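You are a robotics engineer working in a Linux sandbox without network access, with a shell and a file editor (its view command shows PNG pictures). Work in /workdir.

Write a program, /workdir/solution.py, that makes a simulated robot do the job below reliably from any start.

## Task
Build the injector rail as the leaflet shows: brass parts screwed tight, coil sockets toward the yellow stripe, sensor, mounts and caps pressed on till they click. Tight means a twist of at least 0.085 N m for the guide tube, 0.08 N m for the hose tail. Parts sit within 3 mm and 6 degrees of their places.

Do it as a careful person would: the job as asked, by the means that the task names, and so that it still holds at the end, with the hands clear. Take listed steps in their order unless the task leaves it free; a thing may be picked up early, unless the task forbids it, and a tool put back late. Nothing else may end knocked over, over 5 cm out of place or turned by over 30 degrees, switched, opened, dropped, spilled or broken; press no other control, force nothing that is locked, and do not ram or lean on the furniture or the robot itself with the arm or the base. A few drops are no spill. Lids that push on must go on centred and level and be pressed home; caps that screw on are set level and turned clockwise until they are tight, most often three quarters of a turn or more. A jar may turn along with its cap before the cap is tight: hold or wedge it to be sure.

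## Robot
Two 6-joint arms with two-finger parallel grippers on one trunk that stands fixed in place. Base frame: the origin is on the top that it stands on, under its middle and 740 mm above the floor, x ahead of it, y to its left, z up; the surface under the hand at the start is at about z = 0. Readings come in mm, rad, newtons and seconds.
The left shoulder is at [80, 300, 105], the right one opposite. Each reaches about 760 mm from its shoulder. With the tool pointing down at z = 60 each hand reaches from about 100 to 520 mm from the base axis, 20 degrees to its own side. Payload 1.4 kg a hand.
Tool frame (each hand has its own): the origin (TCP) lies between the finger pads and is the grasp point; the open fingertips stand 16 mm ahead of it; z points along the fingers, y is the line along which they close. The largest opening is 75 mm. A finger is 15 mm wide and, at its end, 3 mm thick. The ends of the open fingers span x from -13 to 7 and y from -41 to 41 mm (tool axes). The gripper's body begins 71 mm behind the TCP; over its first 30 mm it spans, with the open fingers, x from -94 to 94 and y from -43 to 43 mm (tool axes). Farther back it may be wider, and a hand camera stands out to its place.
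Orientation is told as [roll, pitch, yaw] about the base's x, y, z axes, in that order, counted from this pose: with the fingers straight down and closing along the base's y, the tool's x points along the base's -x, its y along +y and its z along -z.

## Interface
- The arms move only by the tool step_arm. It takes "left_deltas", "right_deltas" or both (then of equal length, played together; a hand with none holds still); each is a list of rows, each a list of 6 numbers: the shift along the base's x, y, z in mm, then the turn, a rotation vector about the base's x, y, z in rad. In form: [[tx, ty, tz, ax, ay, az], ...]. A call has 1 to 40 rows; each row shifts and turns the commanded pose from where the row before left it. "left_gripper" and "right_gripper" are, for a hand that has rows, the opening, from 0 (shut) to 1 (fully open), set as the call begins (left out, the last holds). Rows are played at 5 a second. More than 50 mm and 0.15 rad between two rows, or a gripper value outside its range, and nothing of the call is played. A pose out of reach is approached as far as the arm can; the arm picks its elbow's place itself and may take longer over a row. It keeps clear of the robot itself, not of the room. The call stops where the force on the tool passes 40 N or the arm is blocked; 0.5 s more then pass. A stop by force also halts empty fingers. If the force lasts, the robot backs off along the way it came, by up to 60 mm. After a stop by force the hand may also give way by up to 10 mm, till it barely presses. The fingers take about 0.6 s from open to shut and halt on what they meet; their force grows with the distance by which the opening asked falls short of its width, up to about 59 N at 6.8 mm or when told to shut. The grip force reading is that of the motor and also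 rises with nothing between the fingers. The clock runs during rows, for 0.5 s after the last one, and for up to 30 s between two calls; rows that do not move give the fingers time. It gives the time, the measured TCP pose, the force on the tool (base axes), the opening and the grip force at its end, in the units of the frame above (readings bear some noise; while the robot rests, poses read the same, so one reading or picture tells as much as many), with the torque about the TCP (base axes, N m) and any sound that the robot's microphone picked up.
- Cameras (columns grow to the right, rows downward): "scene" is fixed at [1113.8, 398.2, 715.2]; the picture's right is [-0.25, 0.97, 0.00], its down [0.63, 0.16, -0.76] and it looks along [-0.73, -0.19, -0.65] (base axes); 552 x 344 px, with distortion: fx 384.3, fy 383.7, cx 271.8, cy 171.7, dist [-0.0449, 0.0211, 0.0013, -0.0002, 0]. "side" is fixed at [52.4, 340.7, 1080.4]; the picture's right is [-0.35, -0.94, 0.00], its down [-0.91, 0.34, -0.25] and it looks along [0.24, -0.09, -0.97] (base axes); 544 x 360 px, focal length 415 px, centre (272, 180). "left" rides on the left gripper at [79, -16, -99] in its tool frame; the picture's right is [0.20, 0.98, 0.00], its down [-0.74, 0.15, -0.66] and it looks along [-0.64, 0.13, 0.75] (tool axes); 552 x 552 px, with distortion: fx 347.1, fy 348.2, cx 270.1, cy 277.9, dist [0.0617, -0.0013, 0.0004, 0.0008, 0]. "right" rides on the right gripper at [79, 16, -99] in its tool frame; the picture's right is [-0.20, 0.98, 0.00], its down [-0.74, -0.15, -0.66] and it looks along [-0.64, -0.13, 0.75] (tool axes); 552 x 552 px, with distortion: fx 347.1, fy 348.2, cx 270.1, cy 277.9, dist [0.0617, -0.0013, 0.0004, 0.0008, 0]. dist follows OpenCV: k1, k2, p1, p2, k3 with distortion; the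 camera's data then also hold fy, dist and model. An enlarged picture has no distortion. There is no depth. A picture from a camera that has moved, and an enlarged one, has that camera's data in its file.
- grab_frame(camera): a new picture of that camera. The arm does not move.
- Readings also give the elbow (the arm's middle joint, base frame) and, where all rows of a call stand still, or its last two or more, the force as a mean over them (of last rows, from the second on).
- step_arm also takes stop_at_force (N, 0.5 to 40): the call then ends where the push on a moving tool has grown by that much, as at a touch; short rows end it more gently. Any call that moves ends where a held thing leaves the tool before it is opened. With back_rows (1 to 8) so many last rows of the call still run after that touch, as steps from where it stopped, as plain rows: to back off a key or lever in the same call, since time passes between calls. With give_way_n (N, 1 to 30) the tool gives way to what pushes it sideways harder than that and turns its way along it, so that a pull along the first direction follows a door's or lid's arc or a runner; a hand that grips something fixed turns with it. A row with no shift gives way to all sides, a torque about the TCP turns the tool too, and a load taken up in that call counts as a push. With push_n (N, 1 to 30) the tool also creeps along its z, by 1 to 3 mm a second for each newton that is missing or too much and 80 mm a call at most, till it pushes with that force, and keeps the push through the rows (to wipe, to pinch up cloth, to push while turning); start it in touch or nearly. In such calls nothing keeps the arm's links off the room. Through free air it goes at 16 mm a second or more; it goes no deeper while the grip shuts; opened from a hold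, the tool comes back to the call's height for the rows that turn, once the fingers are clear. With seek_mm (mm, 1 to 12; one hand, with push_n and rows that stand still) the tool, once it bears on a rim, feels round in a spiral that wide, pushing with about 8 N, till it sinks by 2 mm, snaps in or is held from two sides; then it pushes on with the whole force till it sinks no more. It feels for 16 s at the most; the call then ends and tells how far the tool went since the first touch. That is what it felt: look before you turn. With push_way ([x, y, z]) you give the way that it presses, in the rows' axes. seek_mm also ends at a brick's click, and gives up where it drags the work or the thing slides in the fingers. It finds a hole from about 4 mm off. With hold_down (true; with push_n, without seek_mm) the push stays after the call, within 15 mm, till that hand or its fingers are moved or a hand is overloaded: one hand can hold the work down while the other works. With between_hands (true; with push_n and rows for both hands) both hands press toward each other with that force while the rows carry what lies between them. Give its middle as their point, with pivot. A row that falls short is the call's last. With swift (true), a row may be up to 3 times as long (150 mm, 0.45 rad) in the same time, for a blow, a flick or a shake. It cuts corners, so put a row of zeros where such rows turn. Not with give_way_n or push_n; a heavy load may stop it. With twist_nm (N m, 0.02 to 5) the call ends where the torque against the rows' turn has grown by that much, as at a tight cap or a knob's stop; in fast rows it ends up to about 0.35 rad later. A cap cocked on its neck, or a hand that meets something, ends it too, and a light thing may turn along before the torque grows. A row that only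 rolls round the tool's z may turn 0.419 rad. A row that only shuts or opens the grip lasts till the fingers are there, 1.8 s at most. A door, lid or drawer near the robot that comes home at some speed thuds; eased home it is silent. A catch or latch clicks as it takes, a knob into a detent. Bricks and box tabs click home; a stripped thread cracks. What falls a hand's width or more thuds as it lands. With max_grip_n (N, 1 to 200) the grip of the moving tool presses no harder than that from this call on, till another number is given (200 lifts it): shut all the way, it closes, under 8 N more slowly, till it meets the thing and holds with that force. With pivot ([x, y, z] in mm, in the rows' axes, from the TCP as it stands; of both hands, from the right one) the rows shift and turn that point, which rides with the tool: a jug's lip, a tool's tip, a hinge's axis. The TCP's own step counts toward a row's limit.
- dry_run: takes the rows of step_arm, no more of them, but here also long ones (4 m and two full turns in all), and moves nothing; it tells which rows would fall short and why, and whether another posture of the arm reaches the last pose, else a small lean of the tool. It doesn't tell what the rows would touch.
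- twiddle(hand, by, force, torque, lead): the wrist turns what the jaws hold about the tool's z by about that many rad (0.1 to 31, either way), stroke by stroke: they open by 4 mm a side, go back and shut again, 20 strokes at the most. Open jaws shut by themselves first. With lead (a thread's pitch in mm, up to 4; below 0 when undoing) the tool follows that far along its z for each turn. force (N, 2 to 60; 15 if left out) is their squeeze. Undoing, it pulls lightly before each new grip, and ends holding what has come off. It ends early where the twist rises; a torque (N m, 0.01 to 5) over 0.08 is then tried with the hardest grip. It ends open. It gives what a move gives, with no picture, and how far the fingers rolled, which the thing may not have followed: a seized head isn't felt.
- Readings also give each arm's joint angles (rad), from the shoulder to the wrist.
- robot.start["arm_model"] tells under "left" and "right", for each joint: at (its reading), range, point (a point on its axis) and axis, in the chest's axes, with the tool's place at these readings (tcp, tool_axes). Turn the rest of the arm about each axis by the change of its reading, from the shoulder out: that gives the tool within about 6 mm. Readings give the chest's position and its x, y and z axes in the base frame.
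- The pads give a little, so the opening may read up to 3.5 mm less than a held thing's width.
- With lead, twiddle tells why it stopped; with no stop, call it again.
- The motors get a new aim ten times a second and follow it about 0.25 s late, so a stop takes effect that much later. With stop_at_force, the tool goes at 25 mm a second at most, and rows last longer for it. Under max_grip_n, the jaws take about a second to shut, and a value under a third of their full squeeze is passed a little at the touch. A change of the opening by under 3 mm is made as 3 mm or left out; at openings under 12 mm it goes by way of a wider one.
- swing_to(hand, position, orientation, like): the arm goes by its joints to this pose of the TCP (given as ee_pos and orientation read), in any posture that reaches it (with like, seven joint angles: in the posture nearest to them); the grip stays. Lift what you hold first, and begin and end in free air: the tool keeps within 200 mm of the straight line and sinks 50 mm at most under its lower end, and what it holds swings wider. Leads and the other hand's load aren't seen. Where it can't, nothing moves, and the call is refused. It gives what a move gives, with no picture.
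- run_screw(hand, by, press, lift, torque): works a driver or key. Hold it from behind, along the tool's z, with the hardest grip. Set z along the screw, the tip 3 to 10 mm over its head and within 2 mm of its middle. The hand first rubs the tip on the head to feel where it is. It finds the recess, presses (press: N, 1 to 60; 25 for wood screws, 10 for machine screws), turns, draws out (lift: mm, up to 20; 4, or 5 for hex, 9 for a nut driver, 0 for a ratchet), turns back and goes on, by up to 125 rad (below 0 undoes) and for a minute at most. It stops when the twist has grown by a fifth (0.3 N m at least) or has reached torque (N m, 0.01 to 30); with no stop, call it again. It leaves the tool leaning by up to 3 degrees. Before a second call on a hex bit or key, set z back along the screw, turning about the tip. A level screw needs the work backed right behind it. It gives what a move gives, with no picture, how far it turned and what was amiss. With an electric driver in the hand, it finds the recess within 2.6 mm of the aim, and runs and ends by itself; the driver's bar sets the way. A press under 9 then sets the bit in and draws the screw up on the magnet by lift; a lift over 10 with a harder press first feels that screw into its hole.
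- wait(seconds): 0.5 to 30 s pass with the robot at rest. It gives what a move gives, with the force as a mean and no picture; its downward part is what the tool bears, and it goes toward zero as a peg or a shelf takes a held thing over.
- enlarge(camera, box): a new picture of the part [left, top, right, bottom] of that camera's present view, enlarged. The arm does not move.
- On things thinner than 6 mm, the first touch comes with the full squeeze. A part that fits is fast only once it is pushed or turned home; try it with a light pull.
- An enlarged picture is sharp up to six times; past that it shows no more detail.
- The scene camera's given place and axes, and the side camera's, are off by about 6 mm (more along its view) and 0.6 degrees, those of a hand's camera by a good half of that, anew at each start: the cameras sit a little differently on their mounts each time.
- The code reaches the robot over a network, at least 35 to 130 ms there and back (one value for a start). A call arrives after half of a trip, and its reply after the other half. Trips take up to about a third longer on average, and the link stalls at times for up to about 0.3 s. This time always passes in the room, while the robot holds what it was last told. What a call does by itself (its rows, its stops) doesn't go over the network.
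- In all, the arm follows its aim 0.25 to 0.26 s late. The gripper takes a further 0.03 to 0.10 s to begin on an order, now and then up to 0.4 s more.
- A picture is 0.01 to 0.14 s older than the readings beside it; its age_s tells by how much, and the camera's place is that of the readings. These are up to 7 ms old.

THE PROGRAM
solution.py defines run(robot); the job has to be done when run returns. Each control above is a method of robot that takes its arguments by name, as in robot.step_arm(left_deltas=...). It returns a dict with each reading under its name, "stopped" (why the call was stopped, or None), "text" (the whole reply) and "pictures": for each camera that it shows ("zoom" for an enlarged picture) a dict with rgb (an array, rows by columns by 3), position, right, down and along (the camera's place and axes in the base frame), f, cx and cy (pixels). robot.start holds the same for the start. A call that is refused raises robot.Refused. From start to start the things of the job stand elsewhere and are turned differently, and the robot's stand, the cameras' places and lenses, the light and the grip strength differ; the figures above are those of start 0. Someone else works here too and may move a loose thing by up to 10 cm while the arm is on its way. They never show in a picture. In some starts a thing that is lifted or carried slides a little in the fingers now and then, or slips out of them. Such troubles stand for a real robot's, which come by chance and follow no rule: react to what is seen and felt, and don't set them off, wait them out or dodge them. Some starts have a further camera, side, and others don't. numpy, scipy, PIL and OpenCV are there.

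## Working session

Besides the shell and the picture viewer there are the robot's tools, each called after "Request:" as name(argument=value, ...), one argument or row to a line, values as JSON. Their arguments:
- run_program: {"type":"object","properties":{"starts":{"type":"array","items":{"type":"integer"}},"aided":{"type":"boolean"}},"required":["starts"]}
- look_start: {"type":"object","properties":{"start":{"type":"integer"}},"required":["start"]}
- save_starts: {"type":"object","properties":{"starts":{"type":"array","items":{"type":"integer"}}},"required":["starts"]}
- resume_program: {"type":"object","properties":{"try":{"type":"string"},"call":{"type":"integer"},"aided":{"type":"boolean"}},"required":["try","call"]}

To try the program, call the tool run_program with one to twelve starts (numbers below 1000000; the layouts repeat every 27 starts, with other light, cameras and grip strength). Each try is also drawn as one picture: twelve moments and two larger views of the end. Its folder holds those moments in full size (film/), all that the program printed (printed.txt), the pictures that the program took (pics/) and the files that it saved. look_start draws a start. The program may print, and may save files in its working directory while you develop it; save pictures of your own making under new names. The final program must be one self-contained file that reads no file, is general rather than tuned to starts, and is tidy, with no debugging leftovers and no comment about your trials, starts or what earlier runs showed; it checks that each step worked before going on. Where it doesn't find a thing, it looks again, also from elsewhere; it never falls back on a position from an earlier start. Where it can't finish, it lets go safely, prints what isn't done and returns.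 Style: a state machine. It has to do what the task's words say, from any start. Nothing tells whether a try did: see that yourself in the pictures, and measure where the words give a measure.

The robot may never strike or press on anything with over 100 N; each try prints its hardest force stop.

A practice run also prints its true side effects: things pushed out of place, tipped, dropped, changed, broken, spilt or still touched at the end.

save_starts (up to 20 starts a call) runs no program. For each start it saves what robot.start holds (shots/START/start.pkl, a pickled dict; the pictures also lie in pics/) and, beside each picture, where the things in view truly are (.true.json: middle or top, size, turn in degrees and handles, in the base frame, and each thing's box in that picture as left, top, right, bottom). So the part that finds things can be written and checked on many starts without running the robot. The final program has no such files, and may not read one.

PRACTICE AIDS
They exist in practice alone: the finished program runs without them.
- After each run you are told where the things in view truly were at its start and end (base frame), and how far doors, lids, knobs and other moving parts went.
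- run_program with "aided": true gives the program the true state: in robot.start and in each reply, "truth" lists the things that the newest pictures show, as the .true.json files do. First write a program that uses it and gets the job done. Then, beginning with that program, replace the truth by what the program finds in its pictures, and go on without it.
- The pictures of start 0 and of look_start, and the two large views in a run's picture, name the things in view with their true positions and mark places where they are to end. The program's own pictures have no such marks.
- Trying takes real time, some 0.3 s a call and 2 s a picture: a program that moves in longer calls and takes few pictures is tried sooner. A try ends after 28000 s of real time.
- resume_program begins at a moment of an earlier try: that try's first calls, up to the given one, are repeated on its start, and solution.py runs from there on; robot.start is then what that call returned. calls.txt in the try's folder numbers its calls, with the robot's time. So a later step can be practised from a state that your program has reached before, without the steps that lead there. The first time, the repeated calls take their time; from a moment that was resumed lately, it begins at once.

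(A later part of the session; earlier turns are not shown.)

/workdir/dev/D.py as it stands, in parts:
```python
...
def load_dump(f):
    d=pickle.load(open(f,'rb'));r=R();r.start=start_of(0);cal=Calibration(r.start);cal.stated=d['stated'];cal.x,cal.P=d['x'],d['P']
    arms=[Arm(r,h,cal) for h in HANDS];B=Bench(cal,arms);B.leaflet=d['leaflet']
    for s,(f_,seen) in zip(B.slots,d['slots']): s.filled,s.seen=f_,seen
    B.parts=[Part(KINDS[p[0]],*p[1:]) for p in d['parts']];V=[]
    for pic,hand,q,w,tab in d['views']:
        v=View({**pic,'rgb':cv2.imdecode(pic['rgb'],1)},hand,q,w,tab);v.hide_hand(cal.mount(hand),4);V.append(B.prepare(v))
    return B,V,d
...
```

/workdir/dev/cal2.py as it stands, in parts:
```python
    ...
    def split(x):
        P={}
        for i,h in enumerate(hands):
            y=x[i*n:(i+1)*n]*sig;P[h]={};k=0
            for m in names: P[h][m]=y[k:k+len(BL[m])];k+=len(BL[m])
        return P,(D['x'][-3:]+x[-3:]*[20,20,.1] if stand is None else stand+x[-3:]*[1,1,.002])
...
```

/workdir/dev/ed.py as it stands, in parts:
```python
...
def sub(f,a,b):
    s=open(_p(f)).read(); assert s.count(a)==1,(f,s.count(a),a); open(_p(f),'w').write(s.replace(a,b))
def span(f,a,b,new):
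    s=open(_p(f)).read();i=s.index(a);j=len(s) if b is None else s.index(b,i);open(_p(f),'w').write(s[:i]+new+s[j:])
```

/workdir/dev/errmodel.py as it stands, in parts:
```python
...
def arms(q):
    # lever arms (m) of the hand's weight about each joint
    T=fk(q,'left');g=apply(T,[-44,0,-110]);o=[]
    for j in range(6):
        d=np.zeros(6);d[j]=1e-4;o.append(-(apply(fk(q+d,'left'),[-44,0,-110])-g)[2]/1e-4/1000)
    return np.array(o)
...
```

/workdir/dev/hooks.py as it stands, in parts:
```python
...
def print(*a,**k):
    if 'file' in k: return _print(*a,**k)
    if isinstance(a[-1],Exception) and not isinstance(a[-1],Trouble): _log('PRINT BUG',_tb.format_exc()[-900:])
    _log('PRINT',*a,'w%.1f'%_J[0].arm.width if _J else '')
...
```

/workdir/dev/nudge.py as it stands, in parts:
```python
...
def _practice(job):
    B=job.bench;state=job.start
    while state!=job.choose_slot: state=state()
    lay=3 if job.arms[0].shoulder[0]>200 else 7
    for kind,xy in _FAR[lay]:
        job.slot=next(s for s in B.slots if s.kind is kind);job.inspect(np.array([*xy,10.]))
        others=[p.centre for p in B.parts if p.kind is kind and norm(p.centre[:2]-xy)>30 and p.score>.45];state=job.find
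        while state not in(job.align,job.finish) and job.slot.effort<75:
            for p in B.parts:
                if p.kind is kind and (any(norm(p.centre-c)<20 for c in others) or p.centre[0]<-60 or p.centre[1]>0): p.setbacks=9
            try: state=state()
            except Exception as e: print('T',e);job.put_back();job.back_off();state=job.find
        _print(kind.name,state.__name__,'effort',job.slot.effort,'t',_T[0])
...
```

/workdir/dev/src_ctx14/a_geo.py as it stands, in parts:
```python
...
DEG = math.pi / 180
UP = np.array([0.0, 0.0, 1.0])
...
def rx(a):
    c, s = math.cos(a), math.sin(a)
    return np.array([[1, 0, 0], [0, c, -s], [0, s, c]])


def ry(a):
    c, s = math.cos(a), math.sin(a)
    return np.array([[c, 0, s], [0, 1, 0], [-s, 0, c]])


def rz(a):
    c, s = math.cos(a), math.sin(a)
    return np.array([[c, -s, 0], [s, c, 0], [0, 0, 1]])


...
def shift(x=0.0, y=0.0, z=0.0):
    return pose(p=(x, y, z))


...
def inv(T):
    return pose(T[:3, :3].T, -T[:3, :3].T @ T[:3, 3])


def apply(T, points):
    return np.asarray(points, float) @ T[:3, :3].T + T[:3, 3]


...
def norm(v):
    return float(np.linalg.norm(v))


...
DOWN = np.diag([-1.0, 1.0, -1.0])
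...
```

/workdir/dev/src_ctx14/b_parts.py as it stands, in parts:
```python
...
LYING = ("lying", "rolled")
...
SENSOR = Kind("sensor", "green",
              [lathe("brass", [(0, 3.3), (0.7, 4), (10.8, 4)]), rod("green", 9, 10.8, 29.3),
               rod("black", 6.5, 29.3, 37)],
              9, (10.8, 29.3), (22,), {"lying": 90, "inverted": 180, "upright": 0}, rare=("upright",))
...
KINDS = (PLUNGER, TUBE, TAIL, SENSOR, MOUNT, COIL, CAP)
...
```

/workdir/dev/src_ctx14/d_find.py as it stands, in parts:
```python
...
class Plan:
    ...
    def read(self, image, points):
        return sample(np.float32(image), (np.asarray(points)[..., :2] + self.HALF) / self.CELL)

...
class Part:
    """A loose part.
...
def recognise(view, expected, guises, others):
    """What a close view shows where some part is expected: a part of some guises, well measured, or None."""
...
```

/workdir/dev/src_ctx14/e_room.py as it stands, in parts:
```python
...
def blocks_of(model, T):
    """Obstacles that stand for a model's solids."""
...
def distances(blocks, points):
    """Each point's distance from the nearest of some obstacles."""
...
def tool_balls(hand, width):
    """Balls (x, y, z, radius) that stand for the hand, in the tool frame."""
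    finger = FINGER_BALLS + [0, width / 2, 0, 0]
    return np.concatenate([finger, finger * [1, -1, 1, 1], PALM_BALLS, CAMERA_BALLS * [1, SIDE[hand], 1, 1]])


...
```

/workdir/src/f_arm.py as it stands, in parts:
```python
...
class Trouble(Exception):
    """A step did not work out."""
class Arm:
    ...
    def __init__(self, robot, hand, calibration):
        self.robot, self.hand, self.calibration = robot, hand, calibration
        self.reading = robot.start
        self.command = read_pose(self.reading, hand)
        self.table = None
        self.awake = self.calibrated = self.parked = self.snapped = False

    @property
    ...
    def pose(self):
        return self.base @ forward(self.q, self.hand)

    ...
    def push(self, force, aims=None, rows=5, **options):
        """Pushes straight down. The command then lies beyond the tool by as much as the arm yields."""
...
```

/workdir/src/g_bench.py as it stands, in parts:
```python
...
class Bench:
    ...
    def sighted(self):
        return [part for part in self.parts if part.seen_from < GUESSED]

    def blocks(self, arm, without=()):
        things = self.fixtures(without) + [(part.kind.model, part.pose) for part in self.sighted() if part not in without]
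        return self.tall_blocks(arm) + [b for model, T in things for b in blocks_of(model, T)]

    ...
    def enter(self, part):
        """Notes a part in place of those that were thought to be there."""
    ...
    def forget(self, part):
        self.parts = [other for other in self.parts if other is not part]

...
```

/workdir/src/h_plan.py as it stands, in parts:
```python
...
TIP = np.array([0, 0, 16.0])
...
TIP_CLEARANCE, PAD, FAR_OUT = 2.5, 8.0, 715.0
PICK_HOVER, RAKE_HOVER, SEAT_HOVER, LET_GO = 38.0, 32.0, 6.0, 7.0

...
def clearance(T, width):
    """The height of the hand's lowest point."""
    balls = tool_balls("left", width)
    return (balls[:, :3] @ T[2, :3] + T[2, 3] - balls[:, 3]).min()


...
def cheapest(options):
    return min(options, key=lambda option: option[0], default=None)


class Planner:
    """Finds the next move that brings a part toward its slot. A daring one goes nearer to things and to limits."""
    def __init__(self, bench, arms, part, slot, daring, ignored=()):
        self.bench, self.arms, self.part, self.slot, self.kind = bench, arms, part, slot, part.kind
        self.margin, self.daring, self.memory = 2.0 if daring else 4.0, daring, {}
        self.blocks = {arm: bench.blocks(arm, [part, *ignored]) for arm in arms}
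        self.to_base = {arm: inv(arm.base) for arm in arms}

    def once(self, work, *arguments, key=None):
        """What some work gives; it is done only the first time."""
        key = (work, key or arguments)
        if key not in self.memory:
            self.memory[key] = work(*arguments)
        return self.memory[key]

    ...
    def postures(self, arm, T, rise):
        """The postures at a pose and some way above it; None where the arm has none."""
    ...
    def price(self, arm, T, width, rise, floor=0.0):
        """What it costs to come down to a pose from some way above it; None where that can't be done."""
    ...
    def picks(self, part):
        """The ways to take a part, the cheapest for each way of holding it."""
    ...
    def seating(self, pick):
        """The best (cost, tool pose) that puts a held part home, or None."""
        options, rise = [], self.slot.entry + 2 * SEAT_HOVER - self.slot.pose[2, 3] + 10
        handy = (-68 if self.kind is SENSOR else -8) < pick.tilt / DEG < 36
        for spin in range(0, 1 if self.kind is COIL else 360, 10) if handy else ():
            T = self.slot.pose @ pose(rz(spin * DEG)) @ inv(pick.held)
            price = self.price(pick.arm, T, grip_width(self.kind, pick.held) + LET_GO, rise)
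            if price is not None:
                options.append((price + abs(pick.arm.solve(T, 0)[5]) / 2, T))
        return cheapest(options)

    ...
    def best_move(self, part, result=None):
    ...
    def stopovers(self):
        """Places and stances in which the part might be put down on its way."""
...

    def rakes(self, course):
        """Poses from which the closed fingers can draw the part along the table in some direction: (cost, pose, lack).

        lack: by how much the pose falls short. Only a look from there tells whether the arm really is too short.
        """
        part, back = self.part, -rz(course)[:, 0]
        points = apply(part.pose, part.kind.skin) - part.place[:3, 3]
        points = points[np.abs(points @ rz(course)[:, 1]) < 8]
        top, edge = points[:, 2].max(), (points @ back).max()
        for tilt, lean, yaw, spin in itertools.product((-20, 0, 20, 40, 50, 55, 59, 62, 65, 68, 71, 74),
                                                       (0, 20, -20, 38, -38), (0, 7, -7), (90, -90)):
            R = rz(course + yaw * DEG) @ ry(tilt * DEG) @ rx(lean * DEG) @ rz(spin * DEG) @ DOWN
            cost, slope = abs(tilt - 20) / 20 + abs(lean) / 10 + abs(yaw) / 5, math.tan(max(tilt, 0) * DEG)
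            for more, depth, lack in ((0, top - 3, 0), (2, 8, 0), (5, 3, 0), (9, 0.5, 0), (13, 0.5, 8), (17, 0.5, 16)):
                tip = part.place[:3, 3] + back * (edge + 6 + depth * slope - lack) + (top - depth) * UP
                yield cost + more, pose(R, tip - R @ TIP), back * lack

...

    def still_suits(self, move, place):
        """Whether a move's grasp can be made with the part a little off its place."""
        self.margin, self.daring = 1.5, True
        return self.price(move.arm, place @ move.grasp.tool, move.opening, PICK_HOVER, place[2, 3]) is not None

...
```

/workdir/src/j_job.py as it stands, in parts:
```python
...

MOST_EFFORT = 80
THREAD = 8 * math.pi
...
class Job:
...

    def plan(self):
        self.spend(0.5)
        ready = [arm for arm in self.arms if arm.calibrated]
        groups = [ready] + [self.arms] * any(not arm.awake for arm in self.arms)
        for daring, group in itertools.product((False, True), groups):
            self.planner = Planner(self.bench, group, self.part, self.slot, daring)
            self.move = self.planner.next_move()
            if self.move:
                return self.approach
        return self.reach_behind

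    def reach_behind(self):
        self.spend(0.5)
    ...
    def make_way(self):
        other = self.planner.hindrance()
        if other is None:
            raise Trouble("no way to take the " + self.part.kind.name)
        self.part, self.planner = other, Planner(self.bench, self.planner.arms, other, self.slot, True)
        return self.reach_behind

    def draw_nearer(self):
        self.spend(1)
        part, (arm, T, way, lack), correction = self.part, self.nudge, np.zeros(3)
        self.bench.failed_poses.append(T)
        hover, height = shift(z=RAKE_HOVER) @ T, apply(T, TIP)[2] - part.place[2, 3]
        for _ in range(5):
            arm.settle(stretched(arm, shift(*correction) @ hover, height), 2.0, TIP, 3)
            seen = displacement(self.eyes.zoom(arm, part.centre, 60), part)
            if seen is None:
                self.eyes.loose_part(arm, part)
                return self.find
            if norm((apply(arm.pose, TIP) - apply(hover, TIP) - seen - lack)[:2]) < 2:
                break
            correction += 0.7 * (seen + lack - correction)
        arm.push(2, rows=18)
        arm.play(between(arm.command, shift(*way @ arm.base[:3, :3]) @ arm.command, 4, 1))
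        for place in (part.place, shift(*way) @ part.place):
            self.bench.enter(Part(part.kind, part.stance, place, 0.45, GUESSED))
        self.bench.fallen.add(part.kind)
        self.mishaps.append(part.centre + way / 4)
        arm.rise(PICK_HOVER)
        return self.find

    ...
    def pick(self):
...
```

```bash
cd /workdir; for s in 219 192; do grep "nudge [lr]\|displacement\|PRINT\|before rise\|loose plunger .*sup 0.[5-9]\|SEARCH\|COMB\|PICK" runs/043_start$s/log.txt | cut -c1-125 | awk '{k=$2} k=="displacement"{d=$0;next} {if(d)print d; d=""; print}' | sed 's/loose plunger//; s/   */ /g' | head -48; echo; done
```

```text
 76.1 upright [ 33.2 -341.6 12.9] sup 0.86 upright d[-0.7 -4.1 -1.2] z-1.2 dyaw -6
 76.1 nudge right tip[ 2.5 -4.4 25.4] ax[ 4.5 -7.8 -4.2] way[-20. 34.6 0. ] lack 7 r 756
 140.6 upright [ 32.5 -345.7 11.7] sup 0.84 upright d[ 1.5 -1.2 -0.4] z-1.6 dyaw 3
 140.6 nudge right tip[-0.5 2.7 25.4] ax[ 4.9 -8. -3.5] way[-13.9 78.8 0. ] lack 15 r 775
 140.6 nudge right tip[ 3.8 -21.5 12. ] ax[ 1.4 -8.1 -5.7] way[-10.4 59.1 0. ] lack 0 r 716
 157.0 displacement [5.2 7.1 4.4] 0.83 [ 21.2 68.9 35.7 25.3 -14.9 -103.4]
 165.2 before rise tip [ 22.3 -250.8 13.7] F [4. 0.7 1.7] tcp [673. -44.4 9.7]
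 177.5 upright [ 32.2 -345.3 12.9] sup 0.91 upright d[ 2.6 -0. -0.9] z-0.9 dyaw -11
 177.5 nudge right tip[-0.5 2.9 25.4] ax[ 6.5 -6.8 -3.3] way[-6.9 39.4 0. ] lack 15 r 774
 177.5 nudge right tip[ 3.1 -17.4 22.9] ax[ 1.5 -8.7 -4.7] way[-20.8 118.2 0. ] lack 0 r 741
 192.4 displacement None 0.14 [ 18.2 74.4 29.3 18.7 -13.2 -100. ]
 196.1 upright [ 34.8 -345.3 12. ] sup 0.81 upright d[ 0.7 -1. -0.9] z-1.8 dyaw 16
 196.1 nudge right tip[-0.5 2.9 25.4] ax[ 6.5 -6.8 -3.3] way[-6.9 39.4 0. ] lack 15 r 775
 211.3 displacement [ 8.5 18.3 11.4] 0.77 [19.9 80.1 22. 10.6 15.8 76.8]
 218.4 before rise tip [ 38.2 -306.7 18.6] F [4.2 1.7 0.1] tcp [732.4 -42.1 6.4]
 230.7 lying [ 56.1 -326.4 6. ] sup 0.71 lying d[ 3.4 -1.7 0.5] z0.5 dyaw -6
 230.7 PRINT T no way to take the plunger w0.0
 244.9 lying [ 59.4 -328.2 6.5] sup 0.75 lying d[ 0.8 0.2 -0.2] z0.3 dyaw 0
 244.9 PRINT T no way to take the plunger w0.0
 255.3 lying [ 60.2 -327.9 6.3] sup 0.80 lying d[-5.6 -2.4 -1.6] z-1.4 dyaw -0
 255.3 PRINT T no way to take the plunger w0.0
 262.9 lying [ 54.6 -330.4 4.6] sup 0.78 lying d[-0.5 -3.5 -0.9] z-2.3 dyaw 0
 262.9 PRINT T no way to take the plunger w0.0
 273.8 lying [ 47.3 -321.3 6. ] sup 0.77 lying d[ 7. -7.3 -0.6] z-0.6 dyaw 25
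 273.8 PRINT T no way to take the plunger w0.0
 273.8 SEARCH #143 
 309.4 lying [ 47.8 -322.6 6. ] sup 0.72 lying d[11. -7.1 -0.1] z-0.1 dyaw 25
 309.4 PRINT T no way to take the plunger w0.0
 319.2 lying [ 58.8 -329.7 5.9] sup 0.72 lying d[ 1.6 2.8 -0.4] z-0.5 dyaw -1
 319.2 PRINT T no way to take the plunger w0.0
 327.1 lying [ 60.4 -327. 5.5] sup 0.76 lying d[2.7 3.8 1.7] z1.2 dyaw 1
 327.1 PRINT T no way to take the plunger w0.0
 342.6 lying [ 42.1 -325.2 6. ] sup 0.78 lying d[13.3 -4.8 -0.5] z-0.5 dyaw -155
 342.6 PRINT T no way to take the plunger w0.0
 350.7 lying [ 55.4 -330. 5.5] sup 0.75 lying d[ 6.4 0.7 -0.1] z-0.5 dyaw -0
 350.7 PRINT T no way to take the plunger w0.0
 359.9 lying [ 61.8 -329.3 5.5] sup 0.77 lying d[-6.7 -2.7 -0.6] z-1.1 dyaw 0
 359.9 PRINT T no way to take the plunger w0.0
 378.2 lying [ 55.1 -332. 4.9] sup 0.79 lying d[ 0.9 1.4 -1.4] z-2.5 dyaw -0
 378.2 PRINT T no way to take the plunger w0.0
 378.2 SEARCH #182 
 378.2 COMB #182 
 386.6 SEARCH #184 
 483.6 SEARCH #228 
 483.6 COMB #228 
 527.4 SEARCH #241 

 77.2 upright [ 32.4 -340.8 12.9] sup 0.88 upright d[-0.4 -3.6 -1.8] z-1.8 dyaw -0
 77.2 nudge right tip[ 2.5 -4.4 25.4] ax[ 4.5 -7.8 -4.2] way[-20. 34.6 0. ] lack 7 r 753
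 144.2 upright [ 32. -344.3 11.2] sup 0.90 upright d[ 1.7 -5.7 -0.4] z-2.1 dyaw -3
 144.2 nudge right tip[-0.4 2.5 25.4] ax[ 4.9 -8.2 -3.1] way[-6.9 39.4 0. ] lack 15 r 778
 162.0 displacement [ 6.8 19.5 10.2] 0.91 [23.6 80.4 23.2 6.7 0.6 80.7]
 169.2 before rise tip [ 36.9 -306.1 16.3] F [ 6. 2.1 -2.4] tcp [730.8 -40.4 4.1]
 176.7 lying [ 38.9 -326.6 6. ] sup 0.72 lying d[10.2 5.1 0.5] z0.5 dyaw -1
 176.7 nudge right tip[ 0.8 -4.6 11.5] ax[ 6.5 -6.4 -4.1] way[-10.4 59.1 0. ] lack 15 r 759
 176.7 nudge right tip[ 3.8 -21.5 12. ] ax[ 1.4 -8.1 -5.7] way[-10.4 59.1 0. ] lack 0 r 712
 198.3 displacement [-0.4 2.6 4.3] 0.96 [ 21.4 68.2 37.4 25. -14.8 -103.5]
 206.7 before rise tip [ 23. -250.9 13. ] F [6.9 1.6 0.6] tcp [673.1 -43.3 8.5]
 219.3 lying [ 46.2 -320.3 6. ] sup 0.62 lying d[-5.2 -5.9 0.2] z0.2 dyaw -1
 219.3 PRINT T no way to take the plunger w0.0
 229.4 lying [ 41. -326.2 6.2] sup 0.69 lying d[ 1. 0.7 -0.3] z-0.1 dyaw -0
 229.4 nudge right tip[ 0.8 -4.6 11.5] ax[ 6.5 -6.4 -4.1] way[-6.9 39.4 0. ] lack 15 r 759
 229.4 nudge right tip[ 15.9 -27.5 3. ] ax[ 3.8 -6.6 -6.4] way[-20. 34.6 0. ] lack 0 r 655
 260.6 displacement [-3.1 -8. -0.2] 0.96 [ 18.1 60.1 52.3 21.2 4.1 -89.3]
 267.6 before rise tip [ 16.9 -232.8 5.2] F [3.4 1.8 2.1] tcp [655. -50.3 2.7]
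 276.8 lying [ 41.9 -323.7 6. ] sup 0.63 lying d[1.1 0.1 0.4] z0.4 dyaw -1
 276.8 nudge right tip[ 0.8 -4.7 11.5] ax[ 5.7 -6.9 -4.4] way[-10.4 59.1 0. ] lack 15 r 758
 276.8 nudge right tip[-16.4 -6. 7. ] ax[ 4.6 -4.9 -7.4] way[37.6 13.7 0. ] lack 0 r 623
 303.7 displacement [0.8 0. 0.8] 0.96 [ 16.4 55.8 48.3 39.4 13.7 -17.7]
 310.9 before rise tip [ 14.6 -191.4 4.2] F [-4.4 -4. 2.3] tcp [611.7 -49.3 7.7]
 319.5 SEARCH #152 
 351.0 lying [ 45.3 -324.4 6. ] sup 0.65 lying d[-1.1 0.4 0.1] z0.1 dyaw -1
 351.0 nudge right tip[ 0.8 -4.6 11.5] ax[ 6.5 -6.4 -4.1] way[-10.4 59.1 0. ] lack 15 r 759
 351.0 nudge right tip[ 8.7 15.1 7. ] ax[ 3.3 -5.9 -7.4] way[-20. -34.6 0. ] lack 0 r 630
 378.5 displacement [ 0.9 -3.9 -2.4] 0.85 [29.6 53.7 52.3 35.8 -4.7 22.5]
 385.7 before rise tip [ 24.2 -207.9 4.7] F [2.9 2.7 1.5] tcp [628.3 -41.7 7.9]
 395.7 lying [ 40.4 -322.3 6. ] sup 0.75 lying d[ 1.4 -3. -1.1] z-1.1 dyaw -2
 395.7 PRINT T no way to take the plunger w0.0
 402.9 lying [ 41.8 -325.3 4.9] sup 0.72 lying d[ 1.3 -1.1 0.2] z-0.9 dyaw 0
 402.9 PRINT T no way to take the plunger w0.0
 408.9 lying [ 43.2 -326.4 5.1] sup 0.78 lying d[-2.8 0.5 -1.2] z-2.2 dyaw 0
 408.9 PRINT T no way to take the plunger w0.0
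 408.9 SEARCH #189 
 408.9 COMB #189 
 421.8 SEARCH #191 
 495.9 lying [ 40.4 -323.2 6. ] sup 0.75 lying d[-0.4 -3.8 0.2] z0.2 dyaw -2
 495.9 PRINT T no way to take the plunger w0.0
 519.3 lying [ 40. -327. 6.2] sup 0.68 lying d[0.6 3.1 0.2] z0.4 dyaw 0
 519.3 nudge right tip[ 0.8 -4.7 11.5] ax[ 5.7 -6.9 -4.4] way[-10.4 59.1 0. ] lack 15 r 758
 519.3 nudge left tip[-20.7 -17.3 7. ] ax[-3.3 -7.2 -6. ] way[91.9 77.1 0. ] lack 0 r 671
 544.9 displacement [ 4. -3.5 -0.4] 0.86 [-27.7 61.1 49.8 14.9 -4.1 73.3]
 556.1 before rise tip [ 67.3 -164.6 9.6] F [ 2.7 -2.8 2.3] tcp [584.9 23.7 24.7]
 566.5 upright [ 45.2 -308.6 12.9] sup 0.63 lying d[ -4.6 -13.5 -6.8] z0.1 dyaw 88
 566.5 nudge right tip[ 0.8 -4.7 11.5] ax[ 5.7 -6.9 -4.4] way[-10.4 59.1 0. ] lack 15 r 756
 583.6 displacement [ 8. 13.4 8.2] 0.71 [22.5 79.6 21.4 16.6 9.3 81.7]
```

```bash
cd /workdir && python - <<'E'
exec(open('dev/ed.py').read())
span('h_plan.py','    def rakes(self, course):','    def still_suits','''    def rakes(self, course, leans):
        """Poses from which the closed fingers can draw the part along the table in some direction: (cost, pose, lack).

        lack: by how much the pose falls short. Only a look from there tells whether the arm really is too short.
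        """
        part, back = self.part, -rz(course)[:, 0]
        points = apply(part.pose, part.kind.skin) - part.place[:3, 3]
        points = points[np.abs(points @ rz(course)[:, 1]) < 8]
        top, edge = points[:, 2].max(), (points @ back).max()
        holds = [(0, top - 3, 0), (2, 8, 0), (5, 3, 0)] + [(9 + lack / 2, 0.5, lack) for lack in (0, 9, 18, 27)]
        for tilt, lean, yaw, spin in itertools.product(RAKE_TILTS, leans, (0, 5, -5), (90, -90)):
            R = rz(course + yaw * DEG) @ ry(tilt * DEG) @ rx(lean * DEG) @ rz(spin * DEG) @ DOWN
            cost, slope = abs(tilt - 20) / 20 + abs(lean) / 10 + abs(yaw) / 5, math.tan(max(tilt, 0) * DEG)
            for more, depth, lack in holds:
                tip = part.place[:3, 3] + back * (edge + 6 + depth * slope - lack) + (top - depth) * UP
                yield cost + more, pose(R, tip - R @ TIP), back * lack

    def all_rakes(self):
        """The rakes of all arms, with course and arm. Near the end of its reach, an arm has to draw straight in."""
        for arm in self.arms:
            x, y, _ = arm.shoulder - self.part.centre
            far = math.hypot(x, y) > FAR_OUT
            for course in math.atan2(y, x) + np.array((0, 7, -7, 14, -14) if far else range(0, 360, 20)) * DEG:
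                astray = far * 8 * abs(course - math.atan2(y, x))
                for cost, T, lack in self.rakes(course, (0,) if far else (0, 20, -20, 38, -38)):
                    if far or not lack.any():
                        yield cost + astray, T, lack, course, arm

    def strokes(self, course):
        """The shifts in some direction for which the part has a free path."""
        path = np.outer(np.arange(0, 121, 10), rz(course)[:, 0])
        room = distances(self.blocks[self.arms[0]], self.part.centre + path)
        free = np.minimum.accumulate(room) >= min(room[0], self.kind.radius + 5 + 12 * (self.part.stance in LYING))
        return path[4::2][free[4::2]]

    def gain(self, way):
        """What it would cost to take the part after a shift, and to have it there."""
        moved = Part(self.kind, self.part.stance, shift(*way) @ self.part.place)
        remote = min(abs(norm(moved.centre - arm.shoulder) - 350) for arm in self.arms) / 8
        room = (distances(blocks_of(self.kind.model, moved.pose), self.lane[:, :3]) - self.lane[:, 3]).min(initial=8)
        return remote + 4 * (8 - room) + min([pick.cost for pick in self.picks(moved)], default=30)

    def nudge(self):
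        """A way to draw the part to where it can be taken: (arm, the tool's first pose, its shift, lack); or None."""
        floor, found = self.part.place[2, 3], []
        for cost, T, lack, course, arm in sorted(self.all_rakes(), key=lambda rake: rake[0]):
            prices = []
            for way in [np.zeros(3), *self.once(self.strokes, course)]:
                prices.append(self.price(arm, shift(*way) @ T, 0, RAKE_HOVER, floor))
                if prices[-1] is None:
                    break
                if way.any():
                    total = cost + max(prices) + norm(way) / 15 + self.once(self.gain, way, key=tuple(way))
                    found.append((total, arm, T, way, lack))
            if len(found) > 1500:
                break
        return cheapest(found)[1:] if found else None

    def hindrance(self):
        """A planner for the loose part that has to go before the part can be drawn nearer; or None."""
        others = sorted((other for other in self.bench.sighted() if other is not self.part),
                        key=lambda other: norm(other.centre - self.part.centre))
        for count, other in enumerate(others[:3], 1):
            nudge = Planner(self.bench, self.arms, self.part, self.slot, True, others[:count]).nudge()
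            if nudge:
                arm, T, way, _ = nudge
                planner, balls = Planner(self.bench, self.arms, other, self.slot, True), tool_balls(arm.hand, 0)
                planner.lane = np.concatenate([np.column_stack([apply(T, balls[:, :3]) + way / norm(way) * mm, balls[:, 3]])
                                               for mm in range(-10, 41, 10)])
                return planner
        return None

''')
sub('h_plan.py','''        self.to_base = {arm: inv(arm.base) for arm in arms}
''','''        self.to_base = {arm: inv(arm.base) for arm in arms}
        self.lane = np.zeros((0, 4))  # balls that stand for room which the part should leave free
''')
sub('h_plan.py','PICK_HOVER, RAKE_HOVER,','RAKE_TILTS = (-20, 0, 20, 40, 50, 55, 59, 62, 65, 68, 71)\nPICK_HOVER, RAKE_HOVER,')
span('j_job.py','        other = self.planner.hindrance()','        return self.reach_behind\n\n    def draw','''        planner = self.planner.hindrance()
        if planner is None:
            raise Trouble("no way to take the " + self.part.kind.name)
        self.part, self.planner = planner.part, planner
''')
sub('j_job.py','MOST_EFFORT = 80','MOST_EFFORT = 120')
sub('/workdir/dev/nudge.py','effort<75','effort<90')
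E
cat > dev/far.py <<'E'
exec(open('/workdir/dev/D.py').read())
for a in sys.argv[1:]:
    r,t=a.split(':');f=sorted(glob.glob('/workdir/runs/%s_start%s/d_%04d_loose.pkl'%(*r.split('_'),int(t))))[0]
    B,V,d=load_dump(f)[:3]
    k,st,pl=d['extra']
    p=Part(KINDS[k],st,pl);p=recognise(V[0],p,[(p.kind,'upright'),(p.kind,'lying')],[]);B.enter(p)
    P=Planner(B,B.arms,p,B.slots[0],True)
    for i in range(4):
        t0=time.time();n=P.nudge()
        print(a,P.kind.name,P.part.stance,P.part.centre.round(),n and ('r %.0f'%norm((P.part.centre-n[0].shoulder)[:2]),n[0].hand,n[1][:3,2]*10,n[2].round(),round(norm(n[3]))),'%ds'%(time.time()-t0))
        if n and P.part is p: break
        if n: B.forget(P.part);B.enter(Part(P.kind,P.part.stance,shift(*n[2]*.85)@P.part.place));P=Planner(B,B.arms,p,B.slots[0],True)
        else: P=P.hindrance()
        if P is None: break
E
python dev/far.py 043_219:140 043_219:177 043_219:244 043_192:144 043_192:176 043_192:229
```

```text
043_219:140 plunger upright [  34. -347.   11.] ('r 775', 'right', array([ 5.02, -7.54, -4.23]), array([-33.,  50.,   0.]), 27) 0s
043_219:177 plunger upright [  35. -345.   12.] None 0s
043_219:177 plunger upright [   6. -323.   13.] ('r 742', 'right', array([ 2.81, -8.37, -4.69]), array([-13.,  38.,   0.]), 0) 2s
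043_219:177 plunger upright [  35. -345.   12.] ('r 774', 'right', array([ 2.76, -8.63, -4.23]), array([-18.,  78.,   0.]), 27) 0s
043_219:244 plunger lying [  60. -328.    6.] None 0s
043_219:244 hose tail lying [ 102. -193.   10.] ('r 620', 'left', array([-1.88, -6.15, -7.66]), array([23., 76.,  0.]), 0) 14s
043_219:244 plunger lying [  60. -328.    6.] ('r 761', 'left', array([-1.54, -8.69, -4.69]), array([14., 79.,  0.]), 27) 0s
043_192:144 plunger upright [  34. -350.   11.] ('r 778', 'right', array([ 5.  , -7.56, -4.23]), array([-33.,  50.,   0.]), 27) 0s
043_192:176 plunger lying [  49. -322.    6.] None 0s
043_192:176 hose tail lying [ 105. -187.   10.] ('r 613', 'left', array([-1.88, -6.15, -7.66]), array([29., 96.,  0.]), 0) 11s
043_192:176 plunger lying [  49. -322.    6.] ('r 758', 'left', array([-3.02, -8.3 , -4.69]), array([ 51., 109.,   0.]), 27) 0s
043_192:229 plunger lying [  42. -325.    6.] None 0s
043_192:229 hose tail lying [ 102. -184.   10.] ('r 611', 'left', array([ 0.31, -6.42, -7.66]), array([-3., 60.,  0.]), 0) 12s
043_192:229 plunger lying [  42. -325.    6.] None 0s
043_192:229 hose tail lying [  97. -193.   10.] ('r 622', 'left', array([-3.25, -6.13, -7.2 ]), array([67., 43.,  0.]), 0) 12s
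```

```bash
cd /workdir && python - <<'E'
exec(open('dev/ed.py').read())
span('h_plan.py','    def rakes(self, course, leans):','    def strokes','''    def rakes(self, course, leans):
        """Poses, with their costs, from which the closed fingers can draw the part along the table in some direction."""
        part, back = self.part, -rz(course)[:, 0]
        points = apply(part.pose, part.kind.skin) - part.place[:3, 3]
        points = points[np.abs(points @ rz(course)[:, 1]) < 8]
        top, edge = points[:, 2].max(), (points @ back).max()
        for tilt, lean, yaw, spin in itertools.product(RAKE_TILTS, leans, (0, 5, -5, 10), (90, -90)):
            R = rz(course + yaw * DEG) @ ry(tilt * DEG) @ rx(lean * DEG) @ rz(spin * DEG) @ DOWN
            cost, slope = abs(tilt - 20) / 20 + abs(lean) / 10 + abs(yaw) / 5, math.tan(max(tilt, 0) * DEG)
            for more, depth in ((0, top - 3), (2, 8), (5, 3), (9, 0.5)):
                tip = part.place[:3, 3] + back * (edge + 6 + depth * slope) + (top - depth) * UP
                yield cost + more, pose(R, tip - R @ TIP)

    def rakes_of(self, arm):
        """An arm's rakes as (cost, pose, course, lack). Near the end of its reach it has to draw straight in.

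        lack: by how much the pose falls short of the part. Only a look from there tells whether the arm is too short.
        """
        x, y, _ = arm.shoulder - self.part.centre
        home = math.atan2(y, x)
        if math.hypot(x, y) < FAR_OUT:
            return [(*rake, course, np.zeros(3)) for course in np.arange(0, 360, 20) * DEG
                    for rake in self.rakes(course, (0, 20, -20, 38, -38))]
        rakes = [(cost + abs(astray) / 6, T, home + astray * DEG) for astray in (0, 7, -7, 14, -14)
                 for cost, T in self.rakes(home + astray * DEG, (0, 12, -12)) if clearance(T, 0) > self.part.place[2, 3] + 2]
        for lack in np.outer(range(0, 28, 3), -rz(home)[:, 0]):
            within = [(cost, shift(*-lack) @ T, course, lack) for cost, T, course in rakes
                      if self.postures(arm, shift(*-lack) @ T, RAKE_HOVER)]
            if len(within) > 50:
                return within
        return []

''')
sub('h_plan.py','''        for cost, T, lack, course, arm in sorted(self.all_rakes(), key=lambda rake: rake[0]):
''','''        options = [(*rake, arm) for arm in self.arms for rake in self.rakes_of(arm)]
        for cost, T, course, lack, arm in sorted(options, key=lambda option: option[0]):
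''')
sub('h_plan.py','total = cost + max(prices) + norm(way) / 15 + self.once(self.gain, way, key=tuple(way))','total = cost + max(prices) + norm(lack) + norm(way) / 15 + self.once(self.gain, way, key=tuple(way))')
sub('h_plan.py','for mm in range(-10, 41, 10)])','for mm in range(-20, 41, 10)])')
E
python dev/far.py 043_219:140 043_219:177 043_219:244 043_192:144 043_192:176 043_192:229
```

```text
043_219:140 plunger upright [  34. -347.   11.] ('r 775', 'right', array([ 1.42, -9.2 , -3.66]), array([-18.,  36.,   0.]), 15) 2s
043_219:177 plunger upright [  35. -345.   12.] None 1s
043_219:177 hose tail lying [  99. -192.   10.] ('r 620', 'left', array([-3.21, -5.57, -7.66]), array([ 60., 104.,   0.]), 0) 12s
043_219:177 plunger upright [  35. -345.   12.] ('r 785', 'left', array([-2.1 , -9.24, -3.18]), array([43., 90.,  0.]), 24) 2s
043_219:244 plunger lying [  60. -328.    6.] None 1s
043_219:244 hose tail lying [ 102. -193.   10.] ('r 620', 'left', array([-0.06, -6.94, -7.2 ]), array([ 60., 104.,   0.]), 0) 12s
043_219:244 plunger lying [  60. -328.    6.] ('r 761', 'left', array([-1.16, -8.81, -4.59]), array([ 62., 103.,   0.]), 24) 2s
043_192:144 plunger upright [  34. -350.   11.] ('r 778', 'right', array([ 4.99, -7.85, -3.66]), array([-13.,  38.,   0.]), 18) 2s
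043_192:176 plunger lying [  49. -322.    6.] None 1s
043_192:176 cap upright [  27. -280.    8.] ('r 713', 'right', array([ 3.72, -7.78, -5.07]), array([40., 69.,  0.]), 0) 6s
043_192:176 plunger lying [  49. -322.    6.] ('r 760', 'right', array([ 5.48, -7.  , -4.59]), array([-10.,  39.,   0.]), 24) 1s
043_192:229 plunger lying [  42. -325.    6.] None 1s
043_192:229 cap upright [  18. -220.    8.] ('r 674', 'left', array([-0.64, -7.94, -6.04]), array([30., 52.,  0.]), 0) 12s
043_192:229 plunger lying [  42. -325.    6.] None 1s
043_192:229 cap upright [  44. -176.    8.] ('r 632', 'right', array([ 7.2 , -3.42, -6.04]), array([-40.,   0.,   0.]), 0) 15s
```

```bash
cd /workdir && python - <<'E'
exec(open('dev/ed.py').read())
sub('h_plan.py','''        self.lane = np.zeros((0, 4))  # balls that stand for room which the part should leave free
''','')
span('h_plan.py','    def gain(self, way):','    def nudge','''    def gain(self, way):
        """What it would cost to take the part after a shift."""
        moved = Part(self.kind, self.part.stance, shift(*way) @ self.part.place)
        remote = min(abs(norm(moved.centre - arm.shoulder) - 350) for arm in self.arms) / 10
        return remote + min([pick.cost for pick in self.picks(moved)], default=30)

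''')
span('h_plan.py','    def hindrance(self):','    def still_suits','''    def hindrance(self):
        """The loose part that has to go before the part can be drawn nearer; or None."""
        others = sorted((other for other in self.bench.sighted() if other is not self.part),
                        key=lambda other: norm(other.centre - self.part.centre))
        for count, other in enumerate(others[:4], 1):
            if Planner(self.bench, self.arms, self.part, self.slot, True, others[:count]).nudge():
                return other
        return None

    def move_aside(self):
        """A move that leaves the part as it is on a free spot; or None."""
        results = (result for result in self.stopovers() if result.stance == self.part.stance)
        return next(filter(None, (self.best_move(self.part, result) for result in results)), None)

''')
sub('h_plan.py','handy = (-68 if self.kind is SENSOR else -8) < pick.tilt / DEG < 36','handy = self.kind is self.slot.kind and (-68 if self.kind is SENSOR else -8) < pick.tilt / DEG < 36')
sub('h_plan.py','np.outer(range(0, 28, 3), -rz(home)[:, 0])','np.outer(np.arange(0, max(arm.leeway, 1), 3), -rz(home)[:, 0])')
sub('f_arm.py','''        self.table = None
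''','''        self.table = None
        self.leeway = 28.0  # mm by which its reach may be longer than it seems from afar
''')
span('j_job.py','        planner = self.planner.hindrance()','    def draw','''        other = self.planner.hindrance()
        if other is None:
            raise Trouble("no way to take the " + self.part.kind.name)
        self.part.setbacks = 0
        self.part, self.planner = other, Planner(self.bench, self.planner.arms, other, self.slot, True)
        self.move = self.planner.move_aside()
        return self.approach if self.move else self.reach_behind

''')
sub('j_job.py','''    def plan(self):
''','''    def plan(self):
        if self.part.kind is not self.slot.kind:
            return self.find
''')
span('j_job.py','            if norm((apply(arm.pose, TIP) - apply(hover, TIP)','        arm.push(2, rows=18)','''            miss = (apply(hover, TIP) + seen + lack - apply(arm.pose, TIP))[:2]
            if norm(miss) < 2:
                break
            correction += 0.7 * (seen + lack - correction)
        if lack.any() and norm(miss) > 8:
            arm.leeway = norm(lack) - norm(miss) + 8
            return self.find
''')
sub('/workdir/dev/far.py','''        else: P=P.hindrance()
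        if P is None: break''','''        else:
            o=P.hindrance()
            if o is None: break
            P=Planner(B,B.arms,o,B.slots[0],True);m=P.move_aside()
            if m: print('   aside',o.kind.name,o.centre.round(),m.arm.hand,round(m.cost),m.result.centre.round());B.forget(o);B.enter(m.result);P=Planner(B,B.arms,p,B.slots[0],True)''')
E
sed -n '/def reach_behind/,/def approach/p' src/j_job.py; python dev/far.py 043_219:140 043_219:177 043_219:244 043_192:144 043_192:176 043_192:229
```

```text
    def reach_behind(self):
        self.spend(0.5)
        self.nudge = self.planner.nudge()
        if self.nudge is None:
            return self.make_way
        arm, T, way, _ = self.nudge
        self.part.setbacks = 0
        if not arm.awake:
            self.wake(arm)
            return self.find
        if not (self.permits(arm, T, shift(z=RAKE_HOVER)) and self.permits(arm, T, shift(*way))):
            return self.reach_behind
        self.eyes.travel(self.use(arm), arm.solve(shift(z=RAKE_HOVER) @ T, 0), 0)
        return self.draw_nearer

    def make_way(self):
        other = self.planner.hindrance()
        if other is None:
            raise Trouble("no way to take the " + self.part.kind.name)
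        self.part.setbacks = 0
        self.part, self.planner = other, Planner(self.bench, self.planner.arms, other, self.slot, True)
        self.move = self.planner.move_aside()
        return self.approach if self.move else self.reach_behind

    def draw_nearer(self):
        self.spend(1)
        part, (arm, T, way, lack), correction = self.part, self.nudge, np.zeros(3)
        self.bench.failed_poses.append(T)
        hover, height = shift(z=RAKE_HOVER) @ T, apply(T, TIP)[2] - part.place[2, 3]
        for _ in range(5):
            arm.settle(stretched(arm, shift(*correction) @ hover, height), 2.0, TIP, 3)
            seen = displacement(self.eyes.zoom(arm, part.centre, 60), part)
            if seen is None:
                self.eyes.loose_part(arm, part)
                return self.find
            miss = (apply(hover, TIP) + seen + lack - apply(arm.pose, TIP))[:2]
            if norm(miss) < 2:
                break
            correction += 0.7 * (seen + lack - correction)
        if lack.any() and norm(miss) > 8:
            arm.leeway = norm(lack) - norm(miss) + 8
            return self.find
        arm.push(2, rows=18)
        arm.play(between(arm.command, shift(*way @ arm.base[:3, :3]) @ arm.command, 4, 1))
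        for place in (part.place, shift(*way) @ part.place):
            self.bench.enter(Part(part.kind, part.stance, place, 0.45, GUESSED))
        self.bench.fallen.add(part.kind)
        self.mishaps.append(part.centre + way / 4)
        arm.rise(PICK_HOVER)
        return self.find

    def approach(self):
043_219:140 plunger upright [  34. -347.   11.] ('r 775', 'right', array([ 1.42, -9.2 , -3.66]), array([-18.,  36.,   0.]), 15) 2s
043_219:177 plunger upright [  35. -345.   12.] None 1s
   aside hose tail [  99. -192.   10.] left 29 [-200.   20.   10.]
043_219:177 plunger upright [  35. -345.   12.] ('r 785', 'left', array([-2.1 , -9.24, -3.18]), array([ 52., 108.,   0.]), 24) 2s
043_219:244 plunger lying [  60. -328.    6.] None 1s
   aside hose tail [ 102. -193.   10.] left 29 [-200.   20.   10.]
043_219:244 plunger lying [  60. -328.    6.] ('r 761', 'left', array([-0.54, -8.87, -4.59]), array([ 35., 115.,   0.]), 24) 1s
043_192:144 plunger upright [  34. -350.   11.] ('r 778', 'right', array([ 4.99, -7.85, -3.66]), array([-13.,  38.,   0.]), 18) 1s
043_192:176 plunger lying [  49. -322.    6.] None 1s
043_192:176 cap upright [  27. -280.    8.] ('r 713', 'right', array([ 1.42, -8.07, -5.74]), array([-10.,  59.,   0.]), 0) 5s
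043_192:176 plunger lying [  49. -322.    6.] None 1s
   aside cap [  18. -230.    8.] right 18 [-200.   20.    8.]
043_192:176 plunger lying [  49. -322.    6.] ('r 760', 'right', array([ 5.1 , -7.27, -4.59]), array([-15.,  37.,   0.]), 24) 1s
043_192:229 plunger lying [  42. -325.    6.] None 1s
   aside cap [  18. -220.    8.] right 20 [-200.   20.    8.]
043_192:229 plunger lying [  42. -325.    6.] ('r 760', 'right', array([ 4.77, -7.5 , -4.59]), array([-10.,  39.,   0.]), 24) 1s
```

```bash
cd /workdir && python - <<'E'
exec(open('dev/ed.py').read())
sub('h_plan.py','astray * DEG, (0, 12, -12))','astray * DEG, [0])')
sub('h_plan.py','if len(within) > 50:','if len(within) > 20:')
sub('j_job.py','''        if other is None:
            raise Trouble("no way''','''        if other is None:
            for arm in self.arms:
                arm.leeway = min(arm.leeway + 3, 34)
            raise Trouble("no way''')
E
python dev/far.py 043_219:140 043_192:144 043_192:229; cat src/*.py dev/hooks.py dev/nudge.py > solution.py && python -c "import solution"
```

```text
043_219:140 plunger upright [  34. -347.   11.] ('r 787', 'left', array([-4.36, -8.39, -3.26]), array([21., 34.,  0.]), 27) 0s
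043_192:144 plunger upright [  34. -350.   11.] None 0s
043_192:229 plunger lying [  42. -325.    6.] None 0s
   aside hose tail [ 102. -184.   10.] left 30 [-200.   20.   10.]
043_192:229 plunger lying [  42. -325.    6.] None 0s
   aside hose tail [  97. -193.   10.] left 23 [-220.  120.   10.]
043_192:229 plunger lying [  42. -325.    6.] ('r 764', 'left', array([-2.05, -8.59, -4.69]), array([ 38., 114.,   0.]), 27) 1s
```

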